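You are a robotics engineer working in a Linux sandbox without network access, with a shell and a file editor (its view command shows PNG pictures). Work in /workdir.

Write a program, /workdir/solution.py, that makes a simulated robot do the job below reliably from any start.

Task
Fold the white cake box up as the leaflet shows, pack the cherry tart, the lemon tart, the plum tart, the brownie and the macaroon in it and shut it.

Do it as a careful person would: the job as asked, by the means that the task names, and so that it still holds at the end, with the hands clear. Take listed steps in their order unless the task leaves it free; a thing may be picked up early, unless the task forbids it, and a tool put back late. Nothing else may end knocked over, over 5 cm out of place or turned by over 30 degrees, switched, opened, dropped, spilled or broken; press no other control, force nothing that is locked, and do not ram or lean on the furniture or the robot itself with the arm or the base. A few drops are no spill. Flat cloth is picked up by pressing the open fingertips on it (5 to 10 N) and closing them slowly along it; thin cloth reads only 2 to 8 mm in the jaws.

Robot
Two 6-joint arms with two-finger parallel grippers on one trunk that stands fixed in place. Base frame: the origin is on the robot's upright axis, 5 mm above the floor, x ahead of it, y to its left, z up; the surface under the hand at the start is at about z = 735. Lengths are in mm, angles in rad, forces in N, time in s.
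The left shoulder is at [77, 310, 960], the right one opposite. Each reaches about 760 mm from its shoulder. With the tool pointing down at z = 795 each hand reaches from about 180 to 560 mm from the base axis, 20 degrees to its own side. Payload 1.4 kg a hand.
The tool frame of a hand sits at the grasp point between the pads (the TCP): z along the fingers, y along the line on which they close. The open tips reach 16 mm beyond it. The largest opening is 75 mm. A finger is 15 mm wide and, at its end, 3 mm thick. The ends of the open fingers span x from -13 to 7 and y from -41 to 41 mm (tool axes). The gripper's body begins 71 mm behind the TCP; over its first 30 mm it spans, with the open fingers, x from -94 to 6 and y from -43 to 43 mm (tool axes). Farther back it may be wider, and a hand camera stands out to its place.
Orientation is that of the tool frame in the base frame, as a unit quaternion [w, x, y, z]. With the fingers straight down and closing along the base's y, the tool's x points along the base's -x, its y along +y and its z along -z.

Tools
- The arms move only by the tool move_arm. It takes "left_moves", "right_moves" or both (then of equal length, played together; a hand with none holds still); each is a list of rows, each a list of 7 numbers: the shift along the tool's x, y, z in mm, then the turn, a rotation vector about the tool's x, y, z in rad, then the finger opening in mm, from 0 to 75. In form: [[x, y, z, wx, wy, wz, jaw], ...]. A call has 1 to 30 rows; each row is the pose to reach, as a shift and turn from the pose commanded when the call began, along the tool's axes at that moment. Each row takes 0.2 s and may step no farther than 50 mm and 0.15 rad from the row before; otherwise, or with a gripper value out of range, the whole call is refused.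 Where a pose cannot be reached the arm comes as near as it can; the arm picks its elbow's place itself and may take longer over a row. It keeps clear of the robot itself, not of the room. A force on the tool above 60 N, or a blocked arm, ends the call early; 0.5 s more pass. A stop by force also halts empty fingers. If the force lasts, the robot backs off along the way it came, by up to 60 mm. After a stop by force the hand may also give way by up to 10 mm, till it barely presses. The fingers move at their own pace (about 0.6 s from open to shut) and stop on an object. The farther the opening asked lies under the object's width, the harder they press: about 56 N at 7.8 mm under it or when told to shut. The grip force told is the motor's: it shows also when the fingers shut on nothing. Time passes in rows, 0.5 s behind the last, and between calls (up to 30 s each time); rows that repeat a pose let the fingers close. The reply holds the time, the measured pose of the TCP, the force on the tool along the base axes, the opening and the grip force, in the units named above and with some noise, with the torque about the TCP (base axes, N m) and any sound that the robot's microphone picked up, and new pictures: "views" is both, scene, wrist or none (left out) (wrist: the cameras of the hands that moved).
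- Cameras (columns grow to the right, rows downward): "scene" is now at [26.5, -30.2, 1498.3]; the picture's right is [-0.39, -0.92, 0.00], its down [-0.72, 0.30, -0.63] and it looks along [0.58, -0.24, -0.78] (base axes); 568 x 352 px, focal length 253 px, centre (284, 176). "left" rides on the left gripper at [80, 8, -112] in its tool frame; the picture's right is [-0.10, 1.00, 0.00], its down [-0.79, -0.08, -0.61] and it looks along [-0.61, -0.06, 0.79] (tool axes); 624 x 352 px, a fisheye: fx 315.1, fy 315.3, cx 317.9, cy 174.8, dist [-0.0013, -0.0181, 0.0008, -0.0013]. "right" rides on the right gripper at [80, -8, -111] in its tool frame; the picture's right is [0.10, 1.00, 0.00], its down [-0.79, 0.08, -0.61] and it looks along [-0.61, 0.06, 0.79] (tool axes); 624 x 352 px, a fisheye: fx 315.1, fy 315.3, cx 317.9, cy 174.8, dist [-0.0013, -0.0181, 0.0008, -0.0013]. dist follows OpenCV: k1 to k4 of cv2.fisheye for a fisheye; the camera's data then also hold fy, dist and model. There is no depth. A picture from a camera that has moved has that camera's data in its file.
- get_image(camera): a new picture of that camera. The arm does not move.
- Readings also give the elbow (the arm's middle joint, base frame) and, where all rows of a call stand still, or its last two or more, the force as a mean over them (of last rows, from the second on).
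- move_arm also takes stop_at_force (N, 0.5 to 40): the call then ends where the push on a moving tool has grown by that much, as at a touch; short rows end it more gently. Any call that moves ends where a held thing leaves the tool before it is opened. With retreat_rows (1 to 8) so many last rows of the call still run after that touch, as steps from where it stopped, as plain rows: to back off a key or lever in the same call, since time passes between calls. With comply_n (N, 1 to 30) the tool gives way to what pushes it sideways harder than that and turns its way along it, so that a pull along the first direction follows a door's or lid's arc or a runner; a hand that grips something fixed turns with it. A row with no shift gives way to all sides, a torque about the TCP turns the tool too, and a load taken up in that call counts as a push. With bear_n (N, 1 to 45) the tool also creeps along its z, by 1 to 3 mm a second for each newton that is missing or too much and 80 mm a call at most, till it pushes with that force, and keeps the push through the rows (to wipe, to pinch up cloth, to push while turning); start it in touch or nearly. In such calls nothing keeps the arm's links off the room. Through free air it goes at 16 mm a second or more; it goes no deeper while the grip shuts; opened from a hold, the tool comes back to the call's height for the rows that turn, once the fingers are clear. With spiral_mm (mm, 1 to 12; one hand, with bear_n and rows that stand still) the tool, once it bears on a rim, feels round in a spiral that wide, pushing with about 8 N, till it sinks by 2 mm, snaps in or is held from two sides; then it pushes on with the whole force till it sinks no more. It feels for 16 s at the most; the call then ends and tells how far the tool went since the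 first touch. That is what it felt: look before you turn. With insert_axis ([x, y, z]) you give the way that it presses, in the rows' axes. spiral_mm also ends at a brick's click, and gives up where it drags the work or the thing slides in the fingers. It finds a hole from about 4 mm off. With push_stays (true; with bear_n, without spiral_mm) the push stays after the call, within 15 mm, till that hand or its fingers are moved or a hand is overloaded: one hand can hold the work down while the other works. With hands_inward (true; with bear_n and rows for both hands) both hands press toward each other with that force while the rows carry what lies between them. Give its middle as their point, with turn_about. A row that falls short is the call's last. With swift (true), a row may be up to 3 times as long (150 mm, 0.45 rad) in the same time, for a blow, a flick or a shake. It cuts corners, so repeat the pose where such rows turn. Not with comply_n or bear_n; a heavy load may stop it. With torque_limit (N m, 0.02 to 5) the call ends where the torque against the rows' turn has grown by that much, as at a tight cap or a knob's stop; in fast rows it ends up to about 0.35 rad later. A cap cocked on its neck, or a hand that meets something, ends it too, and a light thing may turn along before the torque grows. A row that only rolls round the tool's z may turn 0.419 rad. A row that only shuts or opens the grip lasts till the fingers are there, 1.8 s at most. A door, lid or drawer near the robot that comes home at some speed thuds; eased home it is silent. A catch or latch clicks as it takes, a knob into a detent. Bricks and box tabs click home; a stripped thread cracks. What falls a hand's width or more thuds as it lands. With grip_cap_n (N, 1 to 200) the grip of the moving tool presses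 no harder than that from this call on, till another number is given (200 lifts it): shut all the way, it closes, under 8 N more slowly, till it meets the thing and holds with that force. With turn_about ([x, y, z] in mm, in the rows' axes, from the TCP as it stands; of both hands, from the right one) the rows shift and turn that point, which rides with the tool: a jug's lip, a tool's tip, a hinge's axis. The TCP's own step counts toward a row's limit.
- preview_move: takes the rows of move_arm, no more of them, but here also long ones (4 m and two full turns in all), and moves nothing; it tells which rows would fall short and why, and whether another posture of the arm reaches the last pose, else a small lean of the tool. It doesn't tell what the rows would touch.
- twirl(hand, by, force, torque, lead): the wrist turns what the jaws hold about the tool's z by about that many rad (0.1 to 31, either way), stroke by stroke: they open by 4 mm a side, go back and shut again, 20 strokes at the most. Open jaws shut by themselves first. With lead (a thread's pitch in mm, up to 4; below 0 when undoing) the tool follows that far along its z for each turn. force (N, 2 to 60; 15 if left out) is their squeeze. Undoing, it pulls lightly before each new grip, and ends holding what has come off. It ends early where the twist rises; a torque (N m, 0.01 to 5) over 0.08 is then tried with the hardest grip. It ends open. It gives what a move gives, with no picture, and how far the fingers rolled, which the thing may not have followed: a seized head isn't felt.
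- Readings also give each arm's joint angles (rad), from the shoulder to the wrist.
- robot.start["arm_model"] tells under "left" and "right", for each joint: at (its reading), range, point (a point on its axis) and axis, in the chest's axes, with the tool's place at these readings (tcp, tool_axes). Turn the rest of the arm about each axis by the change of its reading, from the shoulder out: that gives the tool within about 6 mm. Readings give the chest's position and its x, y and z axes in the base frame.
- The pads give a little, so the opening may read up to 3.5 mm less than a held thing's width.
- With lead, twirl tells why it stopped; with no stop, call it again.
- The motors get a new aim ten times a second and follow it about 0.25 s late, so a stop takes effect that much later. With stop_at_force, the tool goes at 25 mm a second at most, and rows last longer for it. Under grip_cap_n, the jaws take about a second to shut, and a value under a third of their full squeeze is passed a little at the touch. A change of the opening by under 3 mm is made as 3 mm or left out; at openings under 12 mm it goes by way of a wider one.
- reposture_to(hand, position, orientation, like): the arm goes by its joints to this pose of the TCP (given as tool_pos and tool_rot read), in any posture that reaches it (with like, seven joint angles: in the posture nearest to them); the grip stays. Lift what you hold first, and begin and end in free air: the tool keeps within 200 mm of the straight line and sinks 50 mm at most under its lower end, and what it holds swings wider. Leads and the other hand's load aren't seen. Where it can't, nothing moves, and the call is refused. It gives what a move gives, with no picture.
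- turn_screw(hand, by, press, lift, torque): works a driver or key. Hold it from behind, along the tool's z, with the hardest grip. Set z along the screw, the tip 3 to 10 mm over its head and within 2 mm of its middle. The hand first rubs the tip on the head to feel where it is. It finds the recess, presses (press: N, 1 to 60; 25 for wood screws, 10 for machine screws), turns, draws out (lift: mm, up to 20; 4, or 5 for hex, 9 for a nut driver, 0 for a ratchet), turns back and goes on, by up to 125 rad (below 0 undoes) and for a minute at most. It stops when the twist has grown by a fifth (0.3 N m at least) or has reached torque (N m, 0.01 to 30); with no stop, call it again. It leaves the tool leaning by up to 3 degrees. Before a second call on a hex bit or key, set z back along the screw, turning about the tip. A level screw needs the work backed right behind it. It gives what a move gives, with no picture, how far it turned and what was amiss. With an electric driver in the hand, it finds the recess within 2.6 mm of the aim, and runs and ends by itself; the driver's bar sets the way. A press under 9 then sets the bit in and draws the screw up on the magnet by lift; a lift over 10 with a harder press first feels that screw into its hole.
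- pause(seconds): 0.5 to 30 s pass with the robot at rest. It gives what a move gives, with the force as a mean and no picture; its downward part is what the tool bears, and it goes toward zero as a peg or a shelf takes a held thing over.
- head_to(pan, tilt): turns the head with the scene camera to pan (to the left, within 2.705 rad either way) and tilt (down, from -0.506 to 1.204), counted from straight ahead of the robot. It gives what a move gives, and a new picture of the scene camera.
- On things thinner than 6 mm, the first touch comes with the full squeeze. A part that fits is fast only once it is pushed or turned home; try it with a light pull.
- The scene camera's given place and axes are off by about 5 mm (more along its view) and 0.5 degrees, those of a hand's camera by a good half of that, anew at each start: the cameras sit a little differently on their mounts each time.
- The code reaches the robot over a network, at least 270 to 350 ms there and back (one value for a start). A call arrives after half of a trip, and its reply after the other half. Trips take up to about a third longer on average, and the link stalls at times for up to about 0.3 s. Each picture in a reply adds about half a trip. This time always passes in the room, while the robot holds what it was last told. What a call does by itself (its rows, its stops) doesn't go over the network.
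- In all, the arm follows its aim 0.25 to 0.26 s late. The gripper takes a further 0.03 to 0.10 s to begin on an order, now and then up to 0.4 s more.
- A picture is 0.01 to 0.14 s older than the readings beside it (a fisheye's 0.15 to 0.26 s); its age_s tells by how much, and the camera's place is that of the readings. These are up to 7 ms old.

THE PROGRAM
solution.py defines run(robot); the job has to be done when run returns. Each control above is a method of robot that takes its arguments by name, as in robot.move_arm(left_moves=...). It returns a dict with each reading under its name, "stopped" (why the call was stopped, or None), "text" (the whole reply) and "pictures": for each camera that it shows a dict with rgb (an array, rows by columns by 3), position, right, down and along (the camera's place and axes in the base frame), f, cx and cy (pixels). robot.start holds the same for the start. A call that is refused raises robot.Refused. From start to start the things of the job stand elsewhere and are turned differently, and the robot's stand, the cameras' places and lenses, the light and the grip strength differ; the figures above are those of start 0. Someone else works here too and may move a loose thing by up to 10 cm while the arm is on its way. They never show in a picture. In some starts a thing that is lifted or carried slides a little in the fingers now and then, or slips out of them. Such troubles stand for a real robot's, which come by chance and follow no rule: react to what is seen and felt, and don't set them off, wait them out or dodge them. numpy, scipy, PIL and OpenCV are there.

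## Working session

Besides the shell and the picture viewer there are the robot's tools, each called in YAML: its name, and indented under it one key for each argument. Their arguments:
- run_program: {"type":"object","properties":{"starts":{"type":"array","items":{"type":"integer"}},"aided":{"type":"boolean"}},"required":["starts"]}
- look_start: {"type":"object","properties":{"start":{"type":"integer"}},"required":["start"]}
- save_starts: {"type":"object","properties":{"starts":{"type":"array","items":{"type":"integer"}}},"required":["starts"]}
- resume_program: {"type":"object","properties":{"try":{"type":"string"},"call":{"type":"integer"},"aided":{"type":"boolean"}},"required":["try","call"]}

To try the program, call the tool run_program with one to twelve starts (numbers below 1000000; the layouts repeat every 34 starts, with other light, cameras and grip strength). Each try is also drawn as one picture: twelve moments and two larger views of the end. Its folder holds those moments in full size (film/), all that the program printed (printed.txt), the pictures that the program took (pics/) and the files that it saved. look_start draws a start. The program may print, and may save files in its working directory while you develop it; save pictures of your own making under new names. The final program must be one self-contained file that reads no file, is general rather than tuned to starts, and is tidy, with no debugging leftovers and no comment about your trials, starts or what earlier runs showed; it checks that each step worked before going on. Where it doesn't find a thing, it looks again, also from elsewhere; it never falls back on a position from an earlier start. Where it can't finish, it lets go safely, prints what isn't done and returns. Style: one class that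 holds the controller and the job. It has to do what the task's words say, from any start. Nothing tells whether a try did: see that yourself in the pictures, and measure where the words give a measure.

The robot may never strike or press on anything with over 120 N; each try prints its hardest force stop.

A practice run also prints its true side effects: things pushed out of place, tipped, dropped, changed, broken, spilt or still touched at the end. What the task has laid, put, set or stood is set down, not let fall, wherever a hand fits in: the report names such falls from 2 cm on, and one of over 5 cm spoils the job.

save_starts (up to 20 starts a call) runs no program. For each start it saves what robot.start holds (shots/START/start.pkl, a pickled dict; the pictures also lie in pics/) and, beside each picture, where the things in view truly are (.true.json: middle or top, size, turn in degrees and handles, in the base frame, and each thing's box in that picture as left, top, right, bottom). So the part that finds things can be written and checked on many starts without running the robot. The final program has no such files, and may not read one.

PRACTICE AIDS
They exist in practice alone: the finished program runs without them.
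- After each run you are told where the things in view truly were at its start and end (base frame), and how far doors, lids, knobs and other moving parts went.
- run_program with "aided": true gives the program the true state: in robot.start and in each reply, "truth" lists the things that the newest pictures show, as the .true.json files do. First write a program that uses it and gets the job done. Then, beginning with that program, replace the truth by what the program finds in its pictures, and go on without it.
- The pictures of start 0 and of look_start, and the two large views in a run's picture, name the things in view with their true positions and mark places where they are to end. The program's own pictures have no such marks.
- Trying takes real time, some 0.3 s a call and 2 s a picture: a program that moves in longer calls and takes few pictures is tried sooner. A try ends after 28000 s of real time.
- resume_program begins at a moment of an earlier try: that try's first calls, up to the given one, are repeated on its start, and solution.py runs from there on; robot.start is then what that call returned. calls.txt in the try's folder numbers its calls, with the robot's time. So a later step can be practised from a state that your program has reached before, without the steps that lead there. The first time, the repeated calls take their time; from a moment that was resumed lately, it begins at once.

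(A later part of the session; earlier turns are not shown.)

View /tmp/a.png

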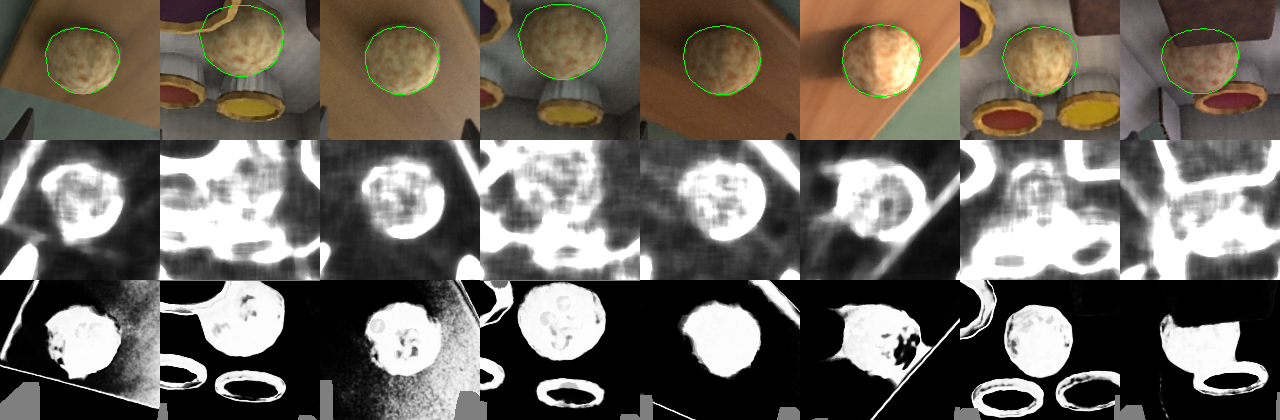

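```bash
cd /workdir/dev; python3 t_tex.py | tr '|' '\n' | grep "lt " | sed 's/.* z\([-0-9]*\) .*/\1/' | tr '\n' ' '; grep -n "macaroon" p0_head.py | head -3; ls ../runs/135_start57/film | tail -4 | tr '\n' ' '; python3 - <<'E'
import cv2,glob,numpy as np
ims=[]
for r in ('57','11'):
    im=cv2.imread(f'/workdir/runs/135_start{r}/film.png'); print(im.shape)
    h=im.shape[0]; ims.append(im[int(h*.6):])
cv2.imwrite('/tmp/a.png',cv2.resize(np.vstack(ims),None,fx=.75,fy=.75,interpolation=cv2.INTER_AREA))
E
./nt.sh 135_57 292 380 | grep -v " at \[\|^... \[\[" | cut -c1-150
```

```text
1 3 0 0 1 0 2 1 3 2 1 0 0 2 1 0 0 1 1 3 1 1 0 0 2 224:            'macaroon': Pastry(42, 6, True, *[turned_body((20, 0), (21, 6), (18, 16), (10, 23), (1, 25))] * 2)}
238:           'macaroon': ((.13, .24, -.1), (.045, .05, .3)),
243:IN_GLARE = {'cherry tart': ('plum tart', 'brownie'), 'plum tart': ('brownie',), 'lemon tart': ('macaroon',)}
08_1420s.png 09_1487s.png 10_1540s.png 11_1563s.png (1000, 1280, 3)
(1000, 1280, 3)
292 FAIL the jaws did not close on the brownie ['pack:1903', 'take:1882', 'close_on:2193', 'close_on:1867']
295 PACK THE BROWNIE (right (388 -3 740 93 15 0 11) (391 -103 742 -30 15 0 11)) room 20 cpu 1
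304 grip 4 0.0 34.5 3.6
308 FAIL the box does not look as it should ['pack:1909', 'see:2170', 'see:889']
311 see 0.75 moved [-83.8 -56.5 -25.9] 
312 see 0.66 
312 SLIDE [358.5 -187.5 159.8] -> [445. -125. 185.]
312 grip (sideR r+1/0/0 0) 15 of 15
316 see 0.73 moved [-4.4 -3.3 -1.6] 
316 PACK THE BROWNIE (right (401 -27 738 16 44 0 11) (390 -99 742 120 44 0 11)) room 21 cpu 6
325 grip 4 0.0 34.8 3.1
326 see 0.88 moved [0.2 -4.2 -0.4] 
328 brownie in [373. -90.] err [10. 6. -6. 0.] tilt 0
328 PACK THE MACAROON (right (409 87 751 45 25 0 6) (441 -137 742 0 25 0 6)) room 25 cpu 1
331 FAIL the macaroon is not where it was ['pack:1903', 'take:1887', 'find_near:2205', 'find_near:1761']
335 PACK THE MACAROON (right (408 88 751 30 44 0 6) (442 -138 742 15 44 0 6)) room 20 cpu 2
352 grip 12 40.9 39.5 1.6
355 macaroon in [437. -139.] err [15. 10. -3. 0.] tilt 0
355 SHUT THE LID (l+1/0/8 r-1/0/22) room 14 cpu 0
357 see 0.58 
362 see 0.89 moved [-0.1 6.6 -0.5] 
364 see 0.82 moved [1.9 -15.9 -0.1] ERR flap 55/71
374 FAIL the lid did not go right down ['shut:2041', 'bring_down:2022', 'tuck:2008']
377 see 0.94 back=82 lid=93 flap=66 moved [-3.4 9.9 -1.4] 
378 see 0.89 back=83 lid=92 flap=54 ERR flap 54/89
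378 SHUT THE LID (l+1/0/8 r-1/0/12) room 14 cpu 0
380 see 0.81 ERR flap 54/89
```

View /tmp/a.png

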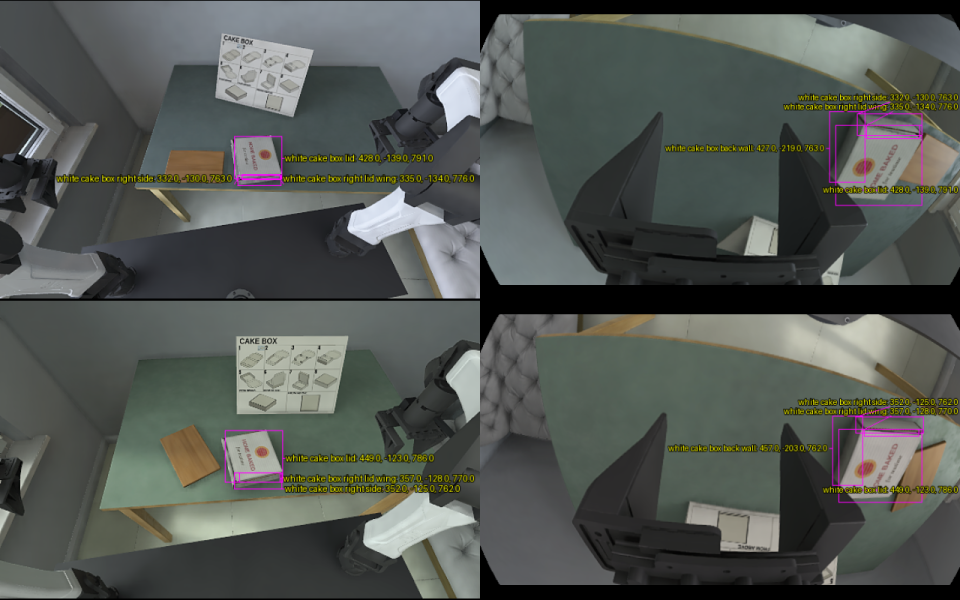

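```bash
cd /workdir/dev; cat > en.py <<'E'
"""en.py pattern: last true state of each run"""
import sys; sys.path.insert(0,'/workdir/dev')
from ov import *
for run in runs(sys.argv[1]):
    L=load(run); p=L[-1][2]['pre']; T=p['truth']; n=p['ncall']
    if p['left']!=1: continue
    b=T['white cake box']; R=S.about(S.UP,b['yaw'])
    print(run,' '.join(f"{k}={T[k]['now']:.0f}"+('' if n-p['tt'][k]<5 else '?') for k in('back','lid','flap','wingR','wingL','front')),'z',T['lid']['centre'][2]-b['centre'][2],'est',np.degrees([p['x'][S.ANGLE[k]] for k in('back','lid')]).round() if hasattr(S,'ANGLE') else '',' '.join(f"{k[0]}{((np.array(T[k]['centre'])-b['centre'])@R)[:2].round().astype(int)}".replace('  ',' ') for k in S.PASTRIES))
E
grep -n "def angle" -A3 p2_see.py | head -5; python3 en.py '135*'; python3 en.py '131*'; cat p7_shut.py | sed 's/; rep(.*//'; grep -n "^BERTHS" p0_head.py;  ./nt.sh 135_57 380 400 | cut -c1-150; ./nt.sh 135_11 300 400 | cut -c1-150
```

```text
8:    def angle(self, name):
9-        return self.x[CREASE[name]]
10-
11-    def panel_poses(self, x=None):
135_start11 back=87 lid=91 flap=87 wingR=89 wingL=93? front=89 z 45.0 est  c[-46 34] l[-52 -22] p[52 35] b[ 58 -35] m[15 3]
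135_start18 back=87 lid=95 flap=84 wingR=92 wingL=90? front=89 z 38.0 est  c[-49 29] l[-53 -27] p[49 31] b[ 53 -31] m[-1 -1]
135_start21 back=87 lid=95 flap=84 wingR=90 wingL=92? front=89 z 38.0 est  c[-48 37] l[-53 -27] p[47 40] b[ 58 -38] m[-1 6]
135_start28 back=87 lid=95 flap=84 wingR=90 wingL=91? front=89 z 38.0 est  c[-46 30] l[-51 -31] p[46 37] b[ 54 -38] m[-5 1]
135_start34 back=87 lid=95 flap=82 wingR=90 wingL=92? front=89 z 38.0 est  c[-50 27] l[-51 -30] p[48 21] b[ 49 -39] m[-8 -6]
135_start43 back=87 lid=95 flap=84 wingR=89 wingL=92? front=89 z 38.0 est  c[-46 31] l[-50 -32] p[47 35] b[ 47 -27] m[-5 1]
135_start57 back=86 lid=88 flap=89 wingR=88 wingL=92? front=89 z 48.0 est  c[-59 50] l[-66 -14] p[24 62] b[ 67 -46] m[ 6 20]
135_start67 back=88 lid=95 flap=85 wingR=90 wingL=90? front=89 z 38.0 est  c[-48 35] l[-50 -29] p[45 37] b[ 49 -41] m[-4 4]
131_start10 back=88 lid=95 flap=85 wingR=90 wingL=92? front=89 z 37.0 est  c[-50 34] l[-49 -38] p[48 34] b[ 50 -35] m[-2 -1]
131_start11 back=88 lid=95 flap=85 wingR=90 wingL=88? front=89 z 38.0 est  c[-51 32] l[-57 -24] p[45 35] b[ 47 -36] m[-7 2]
131_start12 back=88 lid=95 flap=84 wingR=90 wingL=90? front=89 z 38.0 est  c[-49 29] l[-55 -37] p[49 34] b[ 52 -36] m[-7 0]
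131_start13 back=89 lid=93 flap=87 wingR=89 wingL=90? front=89 z 37.0 est  c[-50 30] l[-49 -39] p[50 33] b[ 49 -37] m[ 1 -3]
131_start15 back=87 lid=95 flap=84 wingR=89 wingL=92? front=89 z 37.0 est  c[-50 27] l[-47 -44] p[47 29] b[ 50 -33] m[-4 -5]
131_start19 back=87 lid=95 flap=85 wingR=88 wingL=98? front=89 z 39.0 est  c[-49 32] l[-48 -36] p[46 37] b[ 53 -36] m[-2 1]
131_start3 back=87 lid=95 flap=84 wingR=89 wingL=92? front=89 z 37.0 est  c[-42 31] l[-50 -31] p[51 31] b[ 52 -38] m[-4 -1]
131_start33 back=87 lid=95 flap=84 wingR=90 wingL=90? front=89 z 38.0 est  c[-47 25] l[-51 -29] p[51 38] b[ 55 -30] m[-1 41]
131_start36 back=87 lid=95 flap=84 wingR=89 wingL=93? front=89 z 38.0 est  c[-50 32] l[-52 -31] p[50 34] b[ 54 -35] m[-3 0]
131_start41 back=88 lid=94 flap=86 wingR=89 wingL=92? front=89 z 37.0 est  c[-47 33] l[-50 -36] p[ 43 -18] b[49 28] m[-5 44]
131_start8 back=87 lid=95 flap=84 wingR=89 wingL=93? front=89 z 37.0 est  c[-50 29] l[-53 -34] p[48 31] b[ 53 -33] m[-1 -4]

    # ------------------------------------------------------------------ shutting

    def behind(self, stance, point, lean=60, force=(0, 0), finger=1):
        """The lower (1) or upper (-1) fingertip of a wide open hand at a point (out, up) from the back crease."""
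        return self.fingertip(self.crease('back'), stance, point, -lean, 75, force, finger * 37.5)

    def before(self, stance, point):
        """The tip of a shut hand at a point (out, up) from the front crease."""
        return self.fingertip(self.crease('front'), stance, point, -45, 0)

    def tucking(self, stance, point, force=(0, 0)):
        """The outer fingertip at a point (out, up) from the front crease, the inner one placed to keep the lid down."""
        return self.fingertip(self.crease('front'), stance, point, -28, 36, force, 18)

    def on_lid(self, stance, height, jaw, press=0.):
        """The inner fingertip at a height over the front of the lid, the outer one clear of it."""
        return self.fingertip(self.crease('front'), stance, (-46, height), -10, jaw, (0, -press), -jaw / 2)

    def lid_ways(self, stance):
        """The upper finger swings the lid over while the lower one comes to stand behind the box; the hand leaves."""
        at = partial(self.behind, stance)
        arc = finer([(190, np.clip(self.angle('back') + .8 * self.angle('lid') - 8, 23, 62)), (170, 62), (80, 90)], 5)
        swing = [self.behind(stance._replace(pitch=stance.pitch + 14), polar(*arc[0]) + [45, z], finger=-1) for z in (25, 0)]
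        swing += [at(polar(*point), finger=-1) for point in arc]
        swing += [at((18, 8), force=(-1.5, 0)), at((2, 5), force=(-2, -1.5)), at((2, 2), force=(-2, -4))._replace(speed=30),
                  at((2, 2), force=(-2, -18)), at((2, 2), 50, (-2, -18))]
        return swing, [at((2, 2), 52), at((20, 30), 55), at((50, 90), 50), at((90, 130), 45)]

    def shut_stances(self):
        """Stances at the front and at the back of the box, for when the board is empty."""
        points, chosen = np.vstack([self.scenery['standing'], self.scenery['board'] - 20 * UP]), {}

        def front_ways(front):
            return [self.before(front, (12, 24)), self.before(front, (35, 130)),
                    self.tucking(front, (-20, 165)), self.tucking(front, (-15, 46)), self.on_lid(front, 39, 70), self.on_lid(front, 80, 70)]

        def room(rear):
            swing, leave = self.lid_ways(rear)
            least = self.room('right', [*swing[::3], swing[-1], leave[-1]], points)
            if least > 0:
                own, chosen[rear] = self.roomiest(self.stances(['left'], [0], (8, 18, 28, 0)),
                                                  lambda front: self.room('left', front_ways(front), points, swing[-1]))
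                least = min(least, own)
            return least

        least, rear = self.roomiest(self.stances(['right'], [0], (12, 0, 22, 28)), room)
        return least, (chosen.get(rear), rear)

    def on_flap(self, distance, off=0.):
        """The point (out, up) from the front crease that lies off the flap's outer face, at a distance from its crease."""
        point = [0, PANELS['flap'][1][1] + distance, -off]
        return apply(inverse(self.crease('front')) @ self.box() @ self.panel_poses()['flap'], point)[1:]

    def tuck(self, stance):
        """One finger bends the flap in behind the front wall; the other keeps the lid down, and then presses it home."""
        def tips():
            """Where (out, up) the inner and the outer fingertip are."""
            both = TIP + np.outer([-.5, .5], [0, self.goal['left'].jaw, 0])
            return np.array(sorted(apply(inverse(self.crease('front')) @ self.tool('left'), both)[:, 1:].tolist()))

        at, lid = partial(self.tucking, stance), partial(self.on_lid, stance)
        over = np.maximum(self.on_flap(21, 25), self.on_flap(0))
        down = [at(point, force) for point, force in (((-14, 112), (-.5, -.6)), ((-13, 85), (-2, -.8))) if point[1] < over[1] - 28]
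        self.move(left=[at((35, over[1])), at(over), at(self.on_flap(21)), *down], speed=60)
        for push in range(3, 9):
            reply = self.move(left=[at((-16, 66), (-push, -.8))], speed=40, hold=3, views='both')
            self.loosen(8, 2, back=(86, 2), lid=(78, 3), flap=(88, 12))
            self.see(reply)
            root = self.on_flap(0)
            if (root + LENGTH['flap'] * unit(tips()[1] - root))[0] < -11.5:
                break
        else:
            raise Trouble('the flap did not bend far enough')
        for press in np.arange(2, 8, 1.2):
            self.move(left=[at((-13, 45), (-push, -press))], speed=30, hold=3)
            if tips()[0, 1] < 63.5:
                break
        else:
            raise Trouble('the flap did not go in behind the front wall')
        self.move(left=[lid(60, 36, press - .5), *[lid(58, 70, press - .5)] * 3], speed=50)
        for press in (6, 9):
            self.move(left=[lid(39, 70, press)], speed=50, hold=3)
            if tips()[0, 1] < 42:
                break
        height = tips()[0, 1]
        self.move(left=[lid(39, 70), lid(80, 70)], speed=60)
        if height > 44:
            raise Trouble('the lid did not go right down')

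    def bring_down(self, front, rear):
        """One hand swings the lid over and stops the box; the other tucks the flap in."""
        at = partial(self.before, front)
        self.park(*HANDS)
        self.hover('right', lambda: self.lid_ways(rear)[0][0])
        self.hover('left', lambda: at((25, 60)))
        stop, (swing, leave) = [at((25, 60)), at((12, 24)), at((2, 24))], self.lid_ways(rear)
        self.move(left=stop, speed=60, hold=1)
        try:
            self.move(right=swing, speed=60, hold=2)
            self.loosen(6, 2, back=(90, 2), lid=(58, 6))
            self.see(self.move(left=[at((10, 26)), at((38, 70)), at((35, 130))], speed=80, hold=2, views='both'))
            self.tuck(front)
            self.loosen(back=(87, 2), lid=(95, 2), flap=(84, 5))
            self.see(self.move(left=[self.on_lid(front, 130, 70), at((60, 130))], speed=80, hold=6, views='both'), 'lid')
            if not self.lid_level(9):
                raise Trouble('the lid springs up again')
        except Trouble:
            self.loosen(40, 8, back=(47, 6), lid=(SET * (self.angle('lid') - FLEX), 10), flap=(58, 8))
            self.move(left=[self.tucking(front, (45, 150))._replace(jaw=70.), at((60, 110)), *stop], speed=80)
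            self.move(right=swing[::-1], speed=60)
            raise
        self.loosen(back=(87, 2), lid=(95, 2))
        self.see(self.move(right=leave, left=[self.goal['left']], speed=80, hold=8, views='both'), 'back', 'lid')

    def lid_level(self, within=5):
        return self.angle('back') > 80 and abs(self.angle('back') + self.angle('lid') - 182) < within

    def shut(self, choice):
        """Brings the lid down, if it is not, and sees with both hands away that it lies level and hides the pastries."""
        if not self.lid_level():
            self.bring_down(*choice)
        self.park(*HANDS)
        view = self.views(self.call('get_image', camera='scene')['pictures'])[0]
        places = {kind: np.r_[apply(self.box(), [*points.mean(0)[:2], CARD]), 0] for kind, points in self.packed.items()}
        if not self.lid_level() or sum(self.spot(view, kind, place[None])[0] > .17 for kind, place in places.items()) > 1:
            self.loosen(back=(52, 8), lid=(48, 8), flap=(55, 10))
            raise Trouble('the lid does not stay down')
228:BERTHS = [(-49, 38), (-49, -32), (49, 38), (49, -32), (0, 3), (0, 44), (0, -38), (-56, 3), (56, 3)]
380 see 0.81 ERR flap 54/89
381 see 0.86 ERR flap 54/89
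385 see 0.58 ERR lid 60/88 ERR flap 55/89
385 [[-46, 58], [3, -1]] -50 F [-1. 4. 19.] w 73.8 g 0.0 [86, 88, 89] [428.0, -145.0, 743.0] 0 
386 [[-53, 105], [-20, 87]] -29 F [2. -1. 1.] w 36.0 g 0.0 [86, 88, 89] [428.0, -145.0, 743.0] 0 
387 see 0.81 ERR lid 78/88
387 [[-64, 92], [-31, 72]] -31 F [-5. 2. -0.] w 36.0 g 0.0 [86, 88, 89] [428.0, -145.0, 743.0] 0 
388 [[-61, 76], [-28, 56]] -31 F [1. 0. 4.] w 36.0 g 0.0 [86, 89, 88] [428.0, -145.0, 743.0] 0 
389 [[-61, 74], [-28, 54]] -31 F [-5. 4. 4.] w 36.0 g 0.0 [86, 90, 88] [428.0, -145.0, 743.0] 0 
390 [[-61, 73], [-28, 53]] -31 F [0. 1. 5.] w 35.8 g 0.0 [86, 90, 88] [428.0, -145.0, 743.0] 0 
391 [[-60, 72], [-28, 52]] -31 F [-2. 2. 7.] w 35.8 g 0.0 [86, 90, 88] [428.0, -145.0, 743.0] 0 
392 [[-60, 71], [-28, 52]] -31 F [0. 1. 8.] w 35.8 g 0.1 [87, 90, 88] [428.0, -145.0, 743.0] 0 
395 FAIL the flap did not go in behind the front wall ['shut:2041', 'bring_down:2022', 'tuck:1999']
398 see 0.86 back=84 lid=95 flap=62 moved [-0.1 14.8 -1.5] ERR lid 95/88
399 see 0.85 back=87 lid=91 flap=59 ERR flap 59/89
399 SHUT THE LID (l+1/0/8 r-1/0/12) room 9 cpu 0
301 see 0.61 
306 see 0.85 moved [0.6 5.2 -0.8] ERR fearR 95/90
306 [[-36, 53], [15, -4]] -48 F [-2. 3. 18.] w 73.9 g 0.0 [91, 68, 53] [448.0, -112.0, 741.0] 0 
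307 [[-33, 111], [1, 93]] -28 F [-3. 5. 0.] w 36.0 g 0.1 [91, 68, 53] [448.0, -112.0, 741.0] 0 
308 see 0.76 moved [0.1 -5.9 0.2] ERR flap 63/85 ERR fearR 95/90
308 [[-46, 87], [-12, 69]] -29 F [-2. 4. -1.] w 36.0 g 0.3 [90, 74, 85] [448.0, -122.0, 741.0] 0 
309 see 0.82 moved [0.4 -6.5 0.3] ERR fearR 95/90
309 [[-44, 87], [-10, 69]] -29 F [-1. 5. 0.] w 36.2 g 1.8 [90, 74, 97] [448.0, -122.0, 741.0] 0 
310 see 0.63 moved [-0.6 6.7 0. ] ERR back 85/90 ERR lid 79/74 ERR flap 88/114 ERR fearR 95/90
310 [[-57, 87], [-23, 68]] -29 F [-1. 5. 1.] w 36.5 g 2.5 [90, 74, 114] [448.0, -122.0, 741.0] 0 
311 [[-55, 71], [-22, 52]] -31 F [-1. 3. 3.] w 36.2 g 0.8 [86, 83, 107] [448.0, -122.0, 741.0] 0 
312 [[-52, 67], [-19, 48]] -30 F [-1. 4. 2.] w 36.2 g 2.0 [86, 84, 99] [447.0, -122.0, 741.0] 0 
313 [[-52, 66], [-18, 47]] -30 F [0. 3. 3.] w 36.5 g 2.4 [86, 85, 98] [446.0, -122.0, 741.0] 0 
314 [[-51, 63], [-17, 44]] -29 F [1. 3. 2.] w 36.5 g 3.5 [86, 86, 96] [445.0, -122.0, 741.0] 0 
315 !! stopped in row 3 (left hand): the held thing left the tool; the commanded p tuck
317 [[-50, 52], [22, 41]] -10 F [-4. -0. 13.] w 69.9 g 0.0 [87, 91, 87] [439.0, -91.0, 741.0] 0 
318 [[-49, 51], [22, 40]] -10 F [-3. -2. 16.] w 69.6 g 0.2 [87, 91, 87] [439.0, -91.0, 741.0] 0 
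319 [[-48, 79], [24, 67]] -10 F [-0. 0. -2.] w 70.2 g 0.1 [87, 91, 87] [439.0, -91.0, 741.0] 0 
322 FAIL the lid did not go right down ['shut:2041', 'bring_down:2022', 'tuck:2008']
327 see 0.90 back=85 lid=95 flap=64 moved [1.2 3.4 0.4] 
328 see 0.92 back=86 lid=92 flap=66 ERR flap 66/87
328 SHUT THE LID (l+1/0/28 r-1/0/12) room 19 cpu 0
330 END t 1266 cpu 111
```

```bash
cd /workdir/dev; rm -f /tmp/*.png; python3 ov.py 2 1 135_11:R:299 135_11:L:310 135_11:LR:328 135_57:L:387 135_57:R:355; grep -n "^PANELS" -A22 p0_head.py | grep "lid\|flap\|wing\|inner\|bear" | cut -c1-220; python3 - <<'E'
import sys; sys.path.insert(0,'/workdir/dev')
from ov import *
for run,ns in (('135_start11',(299,301,306,310,327,328,330)),('135_start57',(355,357,362,364,378,387))):
    L=load(run)
    for nm,r,e in L:
        if e and e['n'] in ns and 'truth' in r:
            T={t['name']:t for t in r['truth']}; b=T.get('white cake box'); R=S.about(S.UP,b['yaw'])
            print(e['n'],b['centre'],b['yaw'],' '.join(f"{k[0]}{((np.array(T[k]['centre'])-b['centre'])@R).round().astype(int)}t{T[k]['tilt']}"+(f"y{(T[k]['yaw']-b['yaw'])%90:.0f}" if k=='brownie' else '') for k in S.PASTRIES if k in T))
E
```

```text
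209-LENGTH['inner'] = 39.
299 [447.0, -117.0, 741.0] -175.0 c[-46  35  13]t0 l[-51 -20  13]t0 p[50 40 13]t0 b[ 56 -36  14]t0y55 m[15  7 14]t0
301 [447.0, -117.0, 741.0] -175.0 c[-46  35  13]t0 l[-51 -20  13]t0 p[50 40 13]t0 b[ 56 -36  14]t0y55 m[15  7 14]t0
306 [448.0, -112.0, 741.0] -175.0 l[-52 -20  13]t0 p[51 39 13]t0 b[ 56 -37  14]t0y54 m[15  7 14]t0
310 [448.0, -122.0, 741.0] -175.0 b[ 56 -36  14]t0y55
327 [449.0, -115.0, 741.0] -174.0 b[ 58 -35  14]t0y55
328 [449.0, -115.0, 741.0] -174.0 b[ 58 -35  14]t0y55
330 [449.0, -115.0, 741.0] -174.0 b[ 58 -35  14]t0y55
355 [431.0, -141.0, 743.0] -178.0 c[-53  49  12]t0 l[-63 -23  12]t0 p[30 58 12]t0 b[ 66 -47  13]t0y40 m[ 9  8 14]t0
357 [431.0, -141.0, 743.0] -178.0 c[-53  49  12]t0 l[-63 -23  12]t0 p[30 58 12]t0 b[ 66 -47  13]t0y40 m[ 9  8 14]t0
362 [431.0, -134.0, 743.0] -178.0 l[-64 -23  12]t0 b[ 66 -48  13]t0y39 m[ 9  8 14]t0
364 [432.0, -149.0, 743.0] -178.0 b[ 66 -47  13]t0y40
378 [428.0, -145.0, 743.0] -180.0 b[ 66 -47  11]t0y40
387 [428.0, -145.0, 743.0] -180.0 
```

View /tmp/a.png

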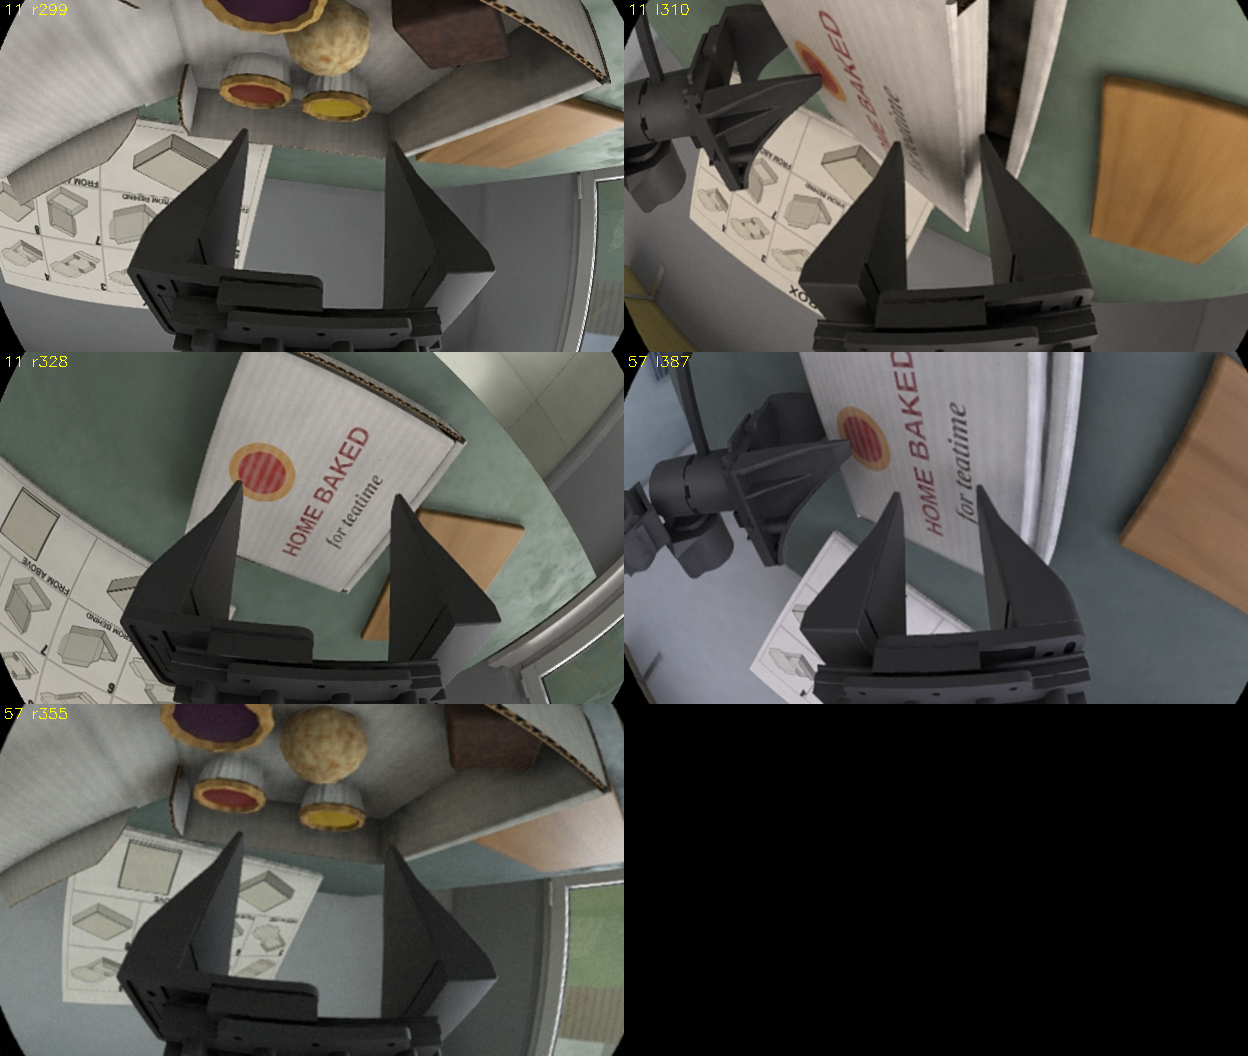

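```bash
cd /workdir/dev; ./nt.sh 135_57 268 308 | cut -c1-140; rm -f /tmp/*.png; python3 ov.py 3 .7 135_57:S:283 135_57:LR:287 135_57:LR:288 135_57:LR:299 135_57:LR:305 135_57:S:305 2>&1 | tail -1; sed -n '/^PANELS/,/^LENGTH/p' p0_head.py | cut -c1-200 | head -5; grep -n "'wing\|'lid'\|'flap'" p0_head.py | head -5 | cut -c1-200
```

```text
270 brownie at [427. 173.] err [11. 9. -8. 0.] tilt 0
271 brownie at [427. 173.] err [11. 9. -7. 0.] tilt 0
275 grip 3 0.0 35.5 1.7
276 !! stopped in row 17 (left hand): the held thing left the tool; the commanded pack
277 FAIL the brownie slipped out of the jaws ['pack:1907']
283 PACK THE BROWNIE (left (427 173 746 -88 35 0 11) (393 -101 743 -105 35 0 11)) room 31 cpu 0
286 brownie at [386. -0.] err [8. 28. -1. 42.] tilt 90
287 brownie at [388. -3.] err [10. 25. -1. 37.] tilt 90
292 FAIL the jaws did not close on the brownie ['pack:1903', 'take:1882', 'close_on:2193', 'close_on:1867']
295 PACK THE BROWNIE (right (388 -3 740 93 15 0 11) (391 -103 742 -30 15 0 11)) room 20 cpu 1
298 brownie at [399. -21.] err [23. 16. -3. 11.] tilt 90
299 brownie at [401. -27.] err [26. 9. -3. 10.] tilt 90
304 grip 4 0.0 34.5 3.6
308 FAIL the box does not look as it should ['pack:1909', 'see:2170', 'see:889']
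PANELS = blank_panels()
NAMES = list(PANELS)
LENGTH = {name: ((np.array(outline) - point) @ away).max() for name, (_, point, away, outline) in PANELS.items() if point}
188:        'lid': ('back', (0, 127.5), (0, 1), both([(92.3, 127.5), (92.3, 290.5)])),
189:        'flap': ('lid', (0, 290.5), (0, 1), both([(86.2, 290.5), (75.2, 323.5)]))}
200:        panels['wing' + name] = ('lid', (s * 92.3, 209), (s, 0), mirrored(
286:FOLDS = {'side': (163, 84, 75), 'top': (135, 52, 52), 'front': (84, 26, 26), 'wing': (165, 87, 83), 'flap': (112, 48, 48)}
292:GUESSES = {'inner': (0, 30, 57, 99), 'lid': (0, 15, 30, 45, 60, 95)}
```

View /tmp/a.png

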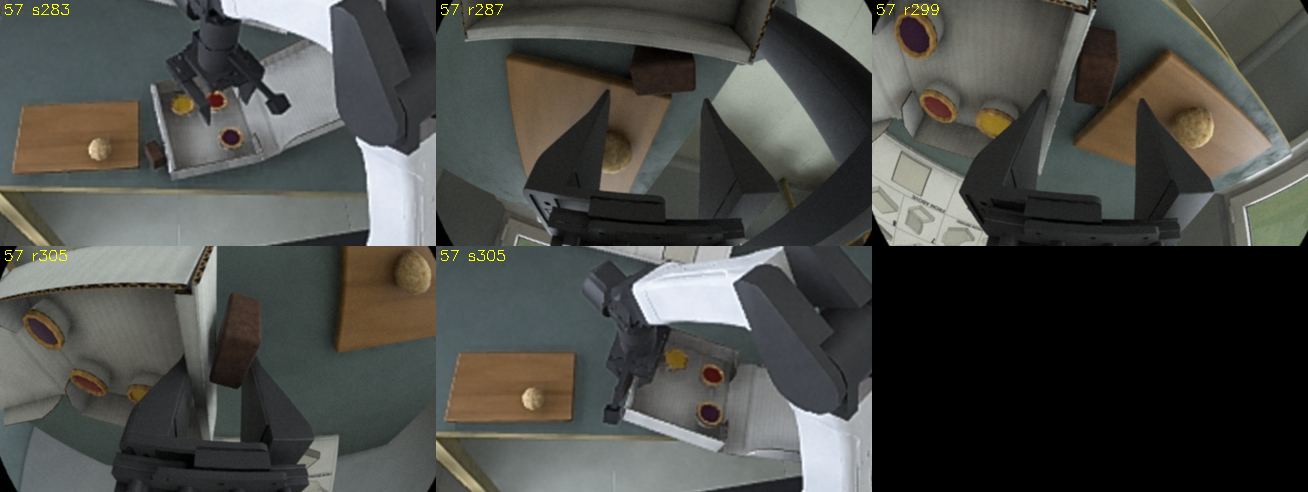

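```bash
cd /workdir/dev; python3 - <<'E'
import sys; sys.path.insert(0,'/workdir/dev')
from ov import *
L=load('135_start11')
for nm,r,e in L:
    if e and 313<=e['n']<=319:
        T={t['name']:t for t in r.get('truth',[])}; b=T.get('white cake box')
        print(e['n'],b and b['centre'],*(f"{h[0]} {np.round(r[h+'_tool_pos'])} {np.round(r[h+'_ft_force'])} {r[h+'_gripper_width']} {len(e['args'].get(h+'_moves',[]))}" for h in S.HANDS))
for run in runs('135*')+runs('131*')+runs('134*'):
    L=load(run); o=[]
    for nm,r,e in L:
        if e and e.get('tag','').endswith('tuck'):
            b=[t for t in r.get('truth',[]) if t['name']=='white cake box']
            if b: o.append(str(int(b[0]['centre'][1]))+'*'*bool(r['stopped']))
    if o: print(run[:4]+run[9:],*o[-6:],end=' | ')
E
```

```text
313 [446.0, -122.0, 741.0] l [426. -66. 817.] [0. 3. 3.] 36.5 4 r [ 445. -202.  785.] [ 2. -2. 17.] 73.7 0
314 [445.0, -122.0, 741.0] l [425. -66. 814.] [1. 3. 2.] 36.5 4 r [ 445. -202.  785.] [ 3. -3. 17.] 73.7 0
315 [448.0, -122.0, 741.0] l [426. -67. 809.] [ 1. -1.  0.] 36.0 8 r [ 450. -202.  793.] [-2. -0.  2.] 75.1 0
316 [439.0, -91.0, 741.0] l [421. -51. 808.] [ 2. -4.  5.] 69.9 7 r [ 447. -203.  784.] [ 1. -4. 22.] 73.7 7
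317 [439.0, -91.0, 741.0] l [421. -51. 806.] [-4. -0. 13.] 69.9 5 r [ 447. -203.  784.] [ 2. -3. 22.] 73.7 0
318 [439.0, -91.0, 741.0] l [420. -51. 805.] [-3. -2. 16.] 69.6 4 r [ 447. -203.  784.] [ 1. -2. 20.] 73.7 0
319 [439.0, -91.0, 741.0] l [425. -49. 832.] [-0.  0. -2.] 70.2 6 r [ 447. -203.  784.] [ 2. -2. 22.] 73.7 0
135_11 -122 -122* -91 -91 -91 -91 | 135_18 -94 -94 -94 -93 -93 -94 | 135_21 -112 -112 -112 -99 -101 -102 | 135_28 -84 -84 -84 -75 -73 -75 | 135_34 -115 -116 -116 -115 -115 -115 | 135_43 -110 -111 -110 -108 -108 -108 | 135_57 -145 -145 -145 -145 -145 -145 | 135_67 -112 -112 -112 -104 -100 -102 | 131_10 -84 -84 -81* -81 -77 -78 | 131_11 -122 -122 -122 -114 -110 -112 | 131_12 -88 -88 -88 -88 -80 -80 | 131_13 -76 -77 -78 -78 -74 -74 | 131_15 -77 -80 -80 -79 -79 -79 | 131_19 -98 -98 -98 -86 -93 -93 | 131_3 -152 -154 -155 -155 -155 -155 | 131_33 -109 -109 -109 -98 -98 -100 | 131_36 -80 -80 -80 -79 -79 -79 | 131_41 -107 -109 -109 -109 -109 -109 | 131_8 -110 -110 -110 -109 -109 -109 | 134_17 -77 -79 -79 -73 -72 -72 | 134_20 -78 -79 -79 -77 -77 -77 | 134_21 -117 -117 -117 -107 -107 -108 | 134_22 -98 -98 -98 -97 -97 -97 | 134_24 -91 -91 -91 -91 -91 -91 | 134_25 -108 -108 -108 -108 -104 -104 | 134_26 -104 -104 -105 -104 -104 -104 | 134_28 -80 -80 -80 -71 -70 -73 | 
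```

```bash
cd /workdir; python3 - <<'E'
import re
p='dev/p7_shut.py'; s=open(p).read()
s=re.sub(r"; rep\(self.*","",s)
old=s[s.index("    def tuck(self, stance):"):s.index("        at, lid = partial(self.tucking")]
new='''    def tucking_tips(self):
        """Where (out, up) from the front crease the left hand's inner and outer fingertip are."""
        both = TIP + np.outer([-.5, .5], [0, self.goal['left'].jaw, 0])
        return np.array(sorted(apply(inverse(self.crease('front')) @ self.tool('left'), both)[:, 1:].tolist()))

    def tuck(self, stance):
        """One finger bends the flap in behind the front wall, while the other keeps the lid down."""
'''
s=s.replace(old,new).replace("unit(tips()[1]","unit(self.tucking_tips()[1]").replace("if tips()[0, 1] < 63.5","if self.tucking_tips()[0, 1] < 63.5")
old=s[s.index("        for press in (6, 9):"):s.index("    def bring_down")]
new='''
    def press_lid(self, stance):
        """The finger on the lid presses it home, and rises for a look; again if it was not felt to go right down."""
        lid = partial(self.on_lid, stance, jaw=70)
        for again in range(3):
            if again:
                self.move(left=[lid(130), lid(70)], speed=80)
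            for press in (6, 9):
                self.move(left=[lid(39, press=press)], speed=50, hold=3)
                height = self.tucking_tips()[0, 1]
                if height < 42:
                    break
            self.loosen(6, 2, back=(87, 2), lid=(95, 2), flap=(84, 5))
            self.see(self.move(left=[lid(39), lid(130), self.before(stance, (60, 130))], speed=70, hold=6, views='both'), 'lid')
            if height < 44 or not self.lid_level(14):
                break
        if not self.lid_level(9):
            raise Trouble('the lid did not go right down')

'''
s=s.replace(old,new)
old=s[s.index("            self.loosen(back=(87, 2), lid=(95, 2), flap=(84, 5))\n            self.see(self.move(left=[self.on_lid"):s.index("        except Trouble:\n            self.loosen(40")]
s=s.replace(old,"            self.press_lid(front)\n")
open(p,'w').write(s)

p='dev/p6_pack.py'; s=open(p).read()
old=s[s.index("    def note_pastry"):s.index("    def find_pastries")]
new='''    def note_pastry(self, kind, place):
        """A pastry in the box counts as packed if the lid's wings and flap will pass it, or if it could not be moved."""
        points = apply(inverse(self.box()), self.pastry_points(kind, place))
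        self.loose.pop(kind, None)
        if inside(UNDER_LID, points[:, :2]).all() or self.failures > 2 and self.in_box(place):
            self.packed[kind] = points
        else:
            self.loose[kind] = place

'''
s=s.replace(old,new)
old=s[s.index("    def berth(self, hand):"):s.index("        berths[:4] = berths[np.argsort")]
new='''    def berth(self, hand, kind):
        """The next free place in the box: the corners, from the one farthest from the hand's shoulder, then the middle."""
        berths = apply(self.box(), np.insert(np.multiply(BERTHS, (.9 if kind == 'brownie' else 1., 1)), 2, CARD, 1))
'''
s=s.replace(old,new).replace("self.berth(hand), 0]","self.berth(hand, kind), 0]")
s=s.replace("raise Trouble(f'the {kind} is not to be seen')","raise Trouble(f'the {kind} is not seen well inside the box')")
open(p,'w').write(s)
E
sed -n 226,229p dev/p0_head.py; grep -n "def inside" -A6 dev/p0_head.py; grep -n "def loosen" -A14 dev/p2_see.py; grep -n "failures" dev/p*.py | cut -c1-140
```

```text
# The thickness of their board, the height at which they are carried, and places (u, v) for them in the box.
BOARD, CARRY = 12., 62.
BERTHS = [(-49, 38), (-49, -32), (49, 38), (49, -32), (0, 3), (0, 44), (0, -38), (-56, 3), (56, 3)]

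64:def inside(polygon, points):
65-    a = np.asarray(polygon, float)
66-    b = np.roll(a, -1, 0)
67-    x, y = points[:, 0, None], points[:, 1, None]
68-    cross = (b[:, 0] - a[:, 0]) * (y - a[:, 1]) / (b[:, 1] - a[:, 1] + 1e-12) + a[:, 0]
69-    return (((a[:, 1] > y) != (b[:, 1] > y)) & (x < cross)).sum(1) % 2 == 1
70-
195:    def loosen(self, shift=0., turn=0., **creases):
196-        """Tells the filter that the box may have slid, or that creases are near new angles: name=(angle, spread)."""
197-        self.P[PLACE, PLACE] += np.array([shift, shift, np.radians(turn)]) ** 2
198-        for name, (angle, spread) in creases.items():
199-            i = CREASE[name]
200-            self.P[i] = self.P[:, i] = 0
201-            self.x[i], self.P[i, i] = angle, spread ** 2
202-
203-    def scan(self, views, x, name, highest):
204-        """The angle of a crease at which the edges of what it carries show best."""
205-        def merit(angle):
206-            trial, total = x.copy(), -((angle - x[CREASE[name]]) / 40) ** 2
207-            trial[CREASE[name]] = angle
208-            for camera, picture, white, mask in views:
209-                index, _, pixels, across, weight = self.view_of_rims(camera, picture, mask, trial)
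dev/p1_arm.py:24:        self.clicks = self.failures = 0
dev/p1_arm.py:249:        """The first option with ample room (a later one after failures), else the one with the most: its room and itself.
dev/p1_arm.py:256:            if ample > self.failures:
dev/p5_plan.py:179:            if self.slide_grip([self.x[PLACE]] * 2)[0] is None or self.failures == 2:
dev/p6_pack.py:77:        if inside(UNDER_LID, points[:, :2]).all() or self.failures > 2 and self.in_box(place):
dev/p8_job.py:38:        for hand in sorted(self.calibrated or ['right'], reverse=self.failures % 2):
dev/p8_job.py:46:        for self.failures in range(4):
dev/p8_job.py:48:                if self.failures:
```

```bash
cd /workdir; python3 - <<'E'
p='dev/p6_pack.py'; s=open(p).read()
old=s[s.index("    def note_pastry"):s.index("    def find_pastries")]
new='''    def stowed(self, kind, place):
        """Whether a pastry lies where the lid's wings and flap will pass it. At the last try anywhere in the box has to do."""
        points = apply(inverse(self.box()), self.pastry_points(kind, place))
        return inside(UNDER_LID, points).all() or self.failures == TRIES - 1 and self.in_box(place)

    def note_pastry(self, kind, place):
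        self.loose.pop(kind, None)
        if self.stowed(kind, place):
            self.packed[kind] = apply(inverse(self.box()), self.pastry_points(kind, place))
        else:
            self.loose[kind] = place

'''
s=s.replace(old,new).replace("        if kind not in self.loose:\n            return AMPLE","        if kind not in self.loose or self.stowed(kind, self.loose[kind]):\n            return AMPLE")
open(p,'w').write(s)
p='dev/p0_head.py'; s=open(p).read()
s=s.replace('''# The thickness of their board, the height at which they are carried, and places (u, v) for them in the box.''','''# The thickness of their board, the height at which they are carried, places (u, v) for them in the box, and the room there.''')
s=s.replace("BERTHS = [(-49, 38), (-49, -32), (49, 38), (49, -32), (0, 3), (0, 44), (0, -38), (-56, 3), (56, 3)]\n","BERTHS = [(-48, 41), (-48, -30), (48, 41), (48, -30), (0, 6), (0, 46), (0, -35), (-52, 6), (52, 6)]\nUNDER_LID = [(-87, -73), (87, -73), (87, 88), (-87, 88)]\n")
open(p,'w').write(s)
p='dev/p8_job.py'; s=open(p).read(); s=s.replace("self.failures in range(4)","self.failures in range(TRIES)"); open(p,'w').write(s)
E
sed -n 293,316p dev/p0_head.py
```

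```text
GUESSES = {'inner': (0, 30, 57, 99), 'lid': (0, 15, 30, 45, 60, 95)}

# Room to spare for a hand: no more than AMPLE is looked for, and with less than ENOUGH the box is moved.
AMPLE, ENOUGH = 20., 4.

# Where the hands wait, and the place of the box (x, y, yaw) at which both arms reach best round it.
PARKED = {hand: Way(pose(np.diag([-1., 1, -1]), [250, y, 1000]), 75.) for hand, y in zip(HANDS, (480, -480))}
WORKPLACE = np.array([415, -75, np.radians(185)])

# A step of the job and the creases that it bends: plan() gives its room and how the hands stand, do() takes the latter.
Step = namedtuple('Step', 'what creases plan do')

# Layout of the filter's state: the box's pose, each arm's joint offsets and remaining pose error,
# the scene camera's pose error and the angles of the creases (degrees).
BOX, PLACE = slice(0, 6), [0, 1, 5]
OFFSETS = {'left': slice(6, 12), 'right': slice(18, 24)}
SLACK = {'left': slice(12, 18), 'right': slice(24, 30), 'scene': slice(30, 36)}
CREASE = {name: 35 + i for i, name in enumerate(NAMES) if i}
SLACK_SD = np.array([1.5, 1.5, 1.5, .006, .006, .006])


class Trouble(Exception):
    """A step that could not be done."""
```

```bash
cd /workdir; python3 - <<'E'
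p='dev/p0_head.py'; s=open(p).read()
s=s.replace("Step = namedtuple('Step', 'what creases plan do')\n","Step = namedtuple('Step', 'what creases plan do')\nTRIES = 4\n"); open(p,'w').write(s)
E
dev/mk.sh; W=200 dev/fk.sh 11 0 | tail -8 | cut -c1-200
```

```text
== 11:  22 SLIDE [ 507.5 -222.8 164.4] -> [ 415. -200. 185.];111 SLIDE [ 415. -200. 185.] -> [ 475. -275. 177.];169 SLIDE [ 475. -275. 177.] -> [ 430. -100. 185.];219 SLIDE [ 430. -100. 185.] -> [ 370
== 0:  6 BOARD [710.2 76.5] -> [710.2 76.5]; 80 SLIDE [ 450.2 -250.8 178.6] -> [490. -75. 201.];148 SLIDE [490. -75. 201.] -> [ 460. -100. 177.];218 SLIDE [ 460. -100. 177.] -> [ 475. -100. 201.];235 
```

```bash
cd /workdir; grep -h "FAIL\|EXC\|END\|done\|shut\." /tmp/fk_11.txt /tmp/fk_0.txt | cut -c1-200
```

```text
The box is folded, packed and shut.
340 END t 1053 cpu 66
The box is folded, packed and shut.
344 END t 1068 cpu 44
```

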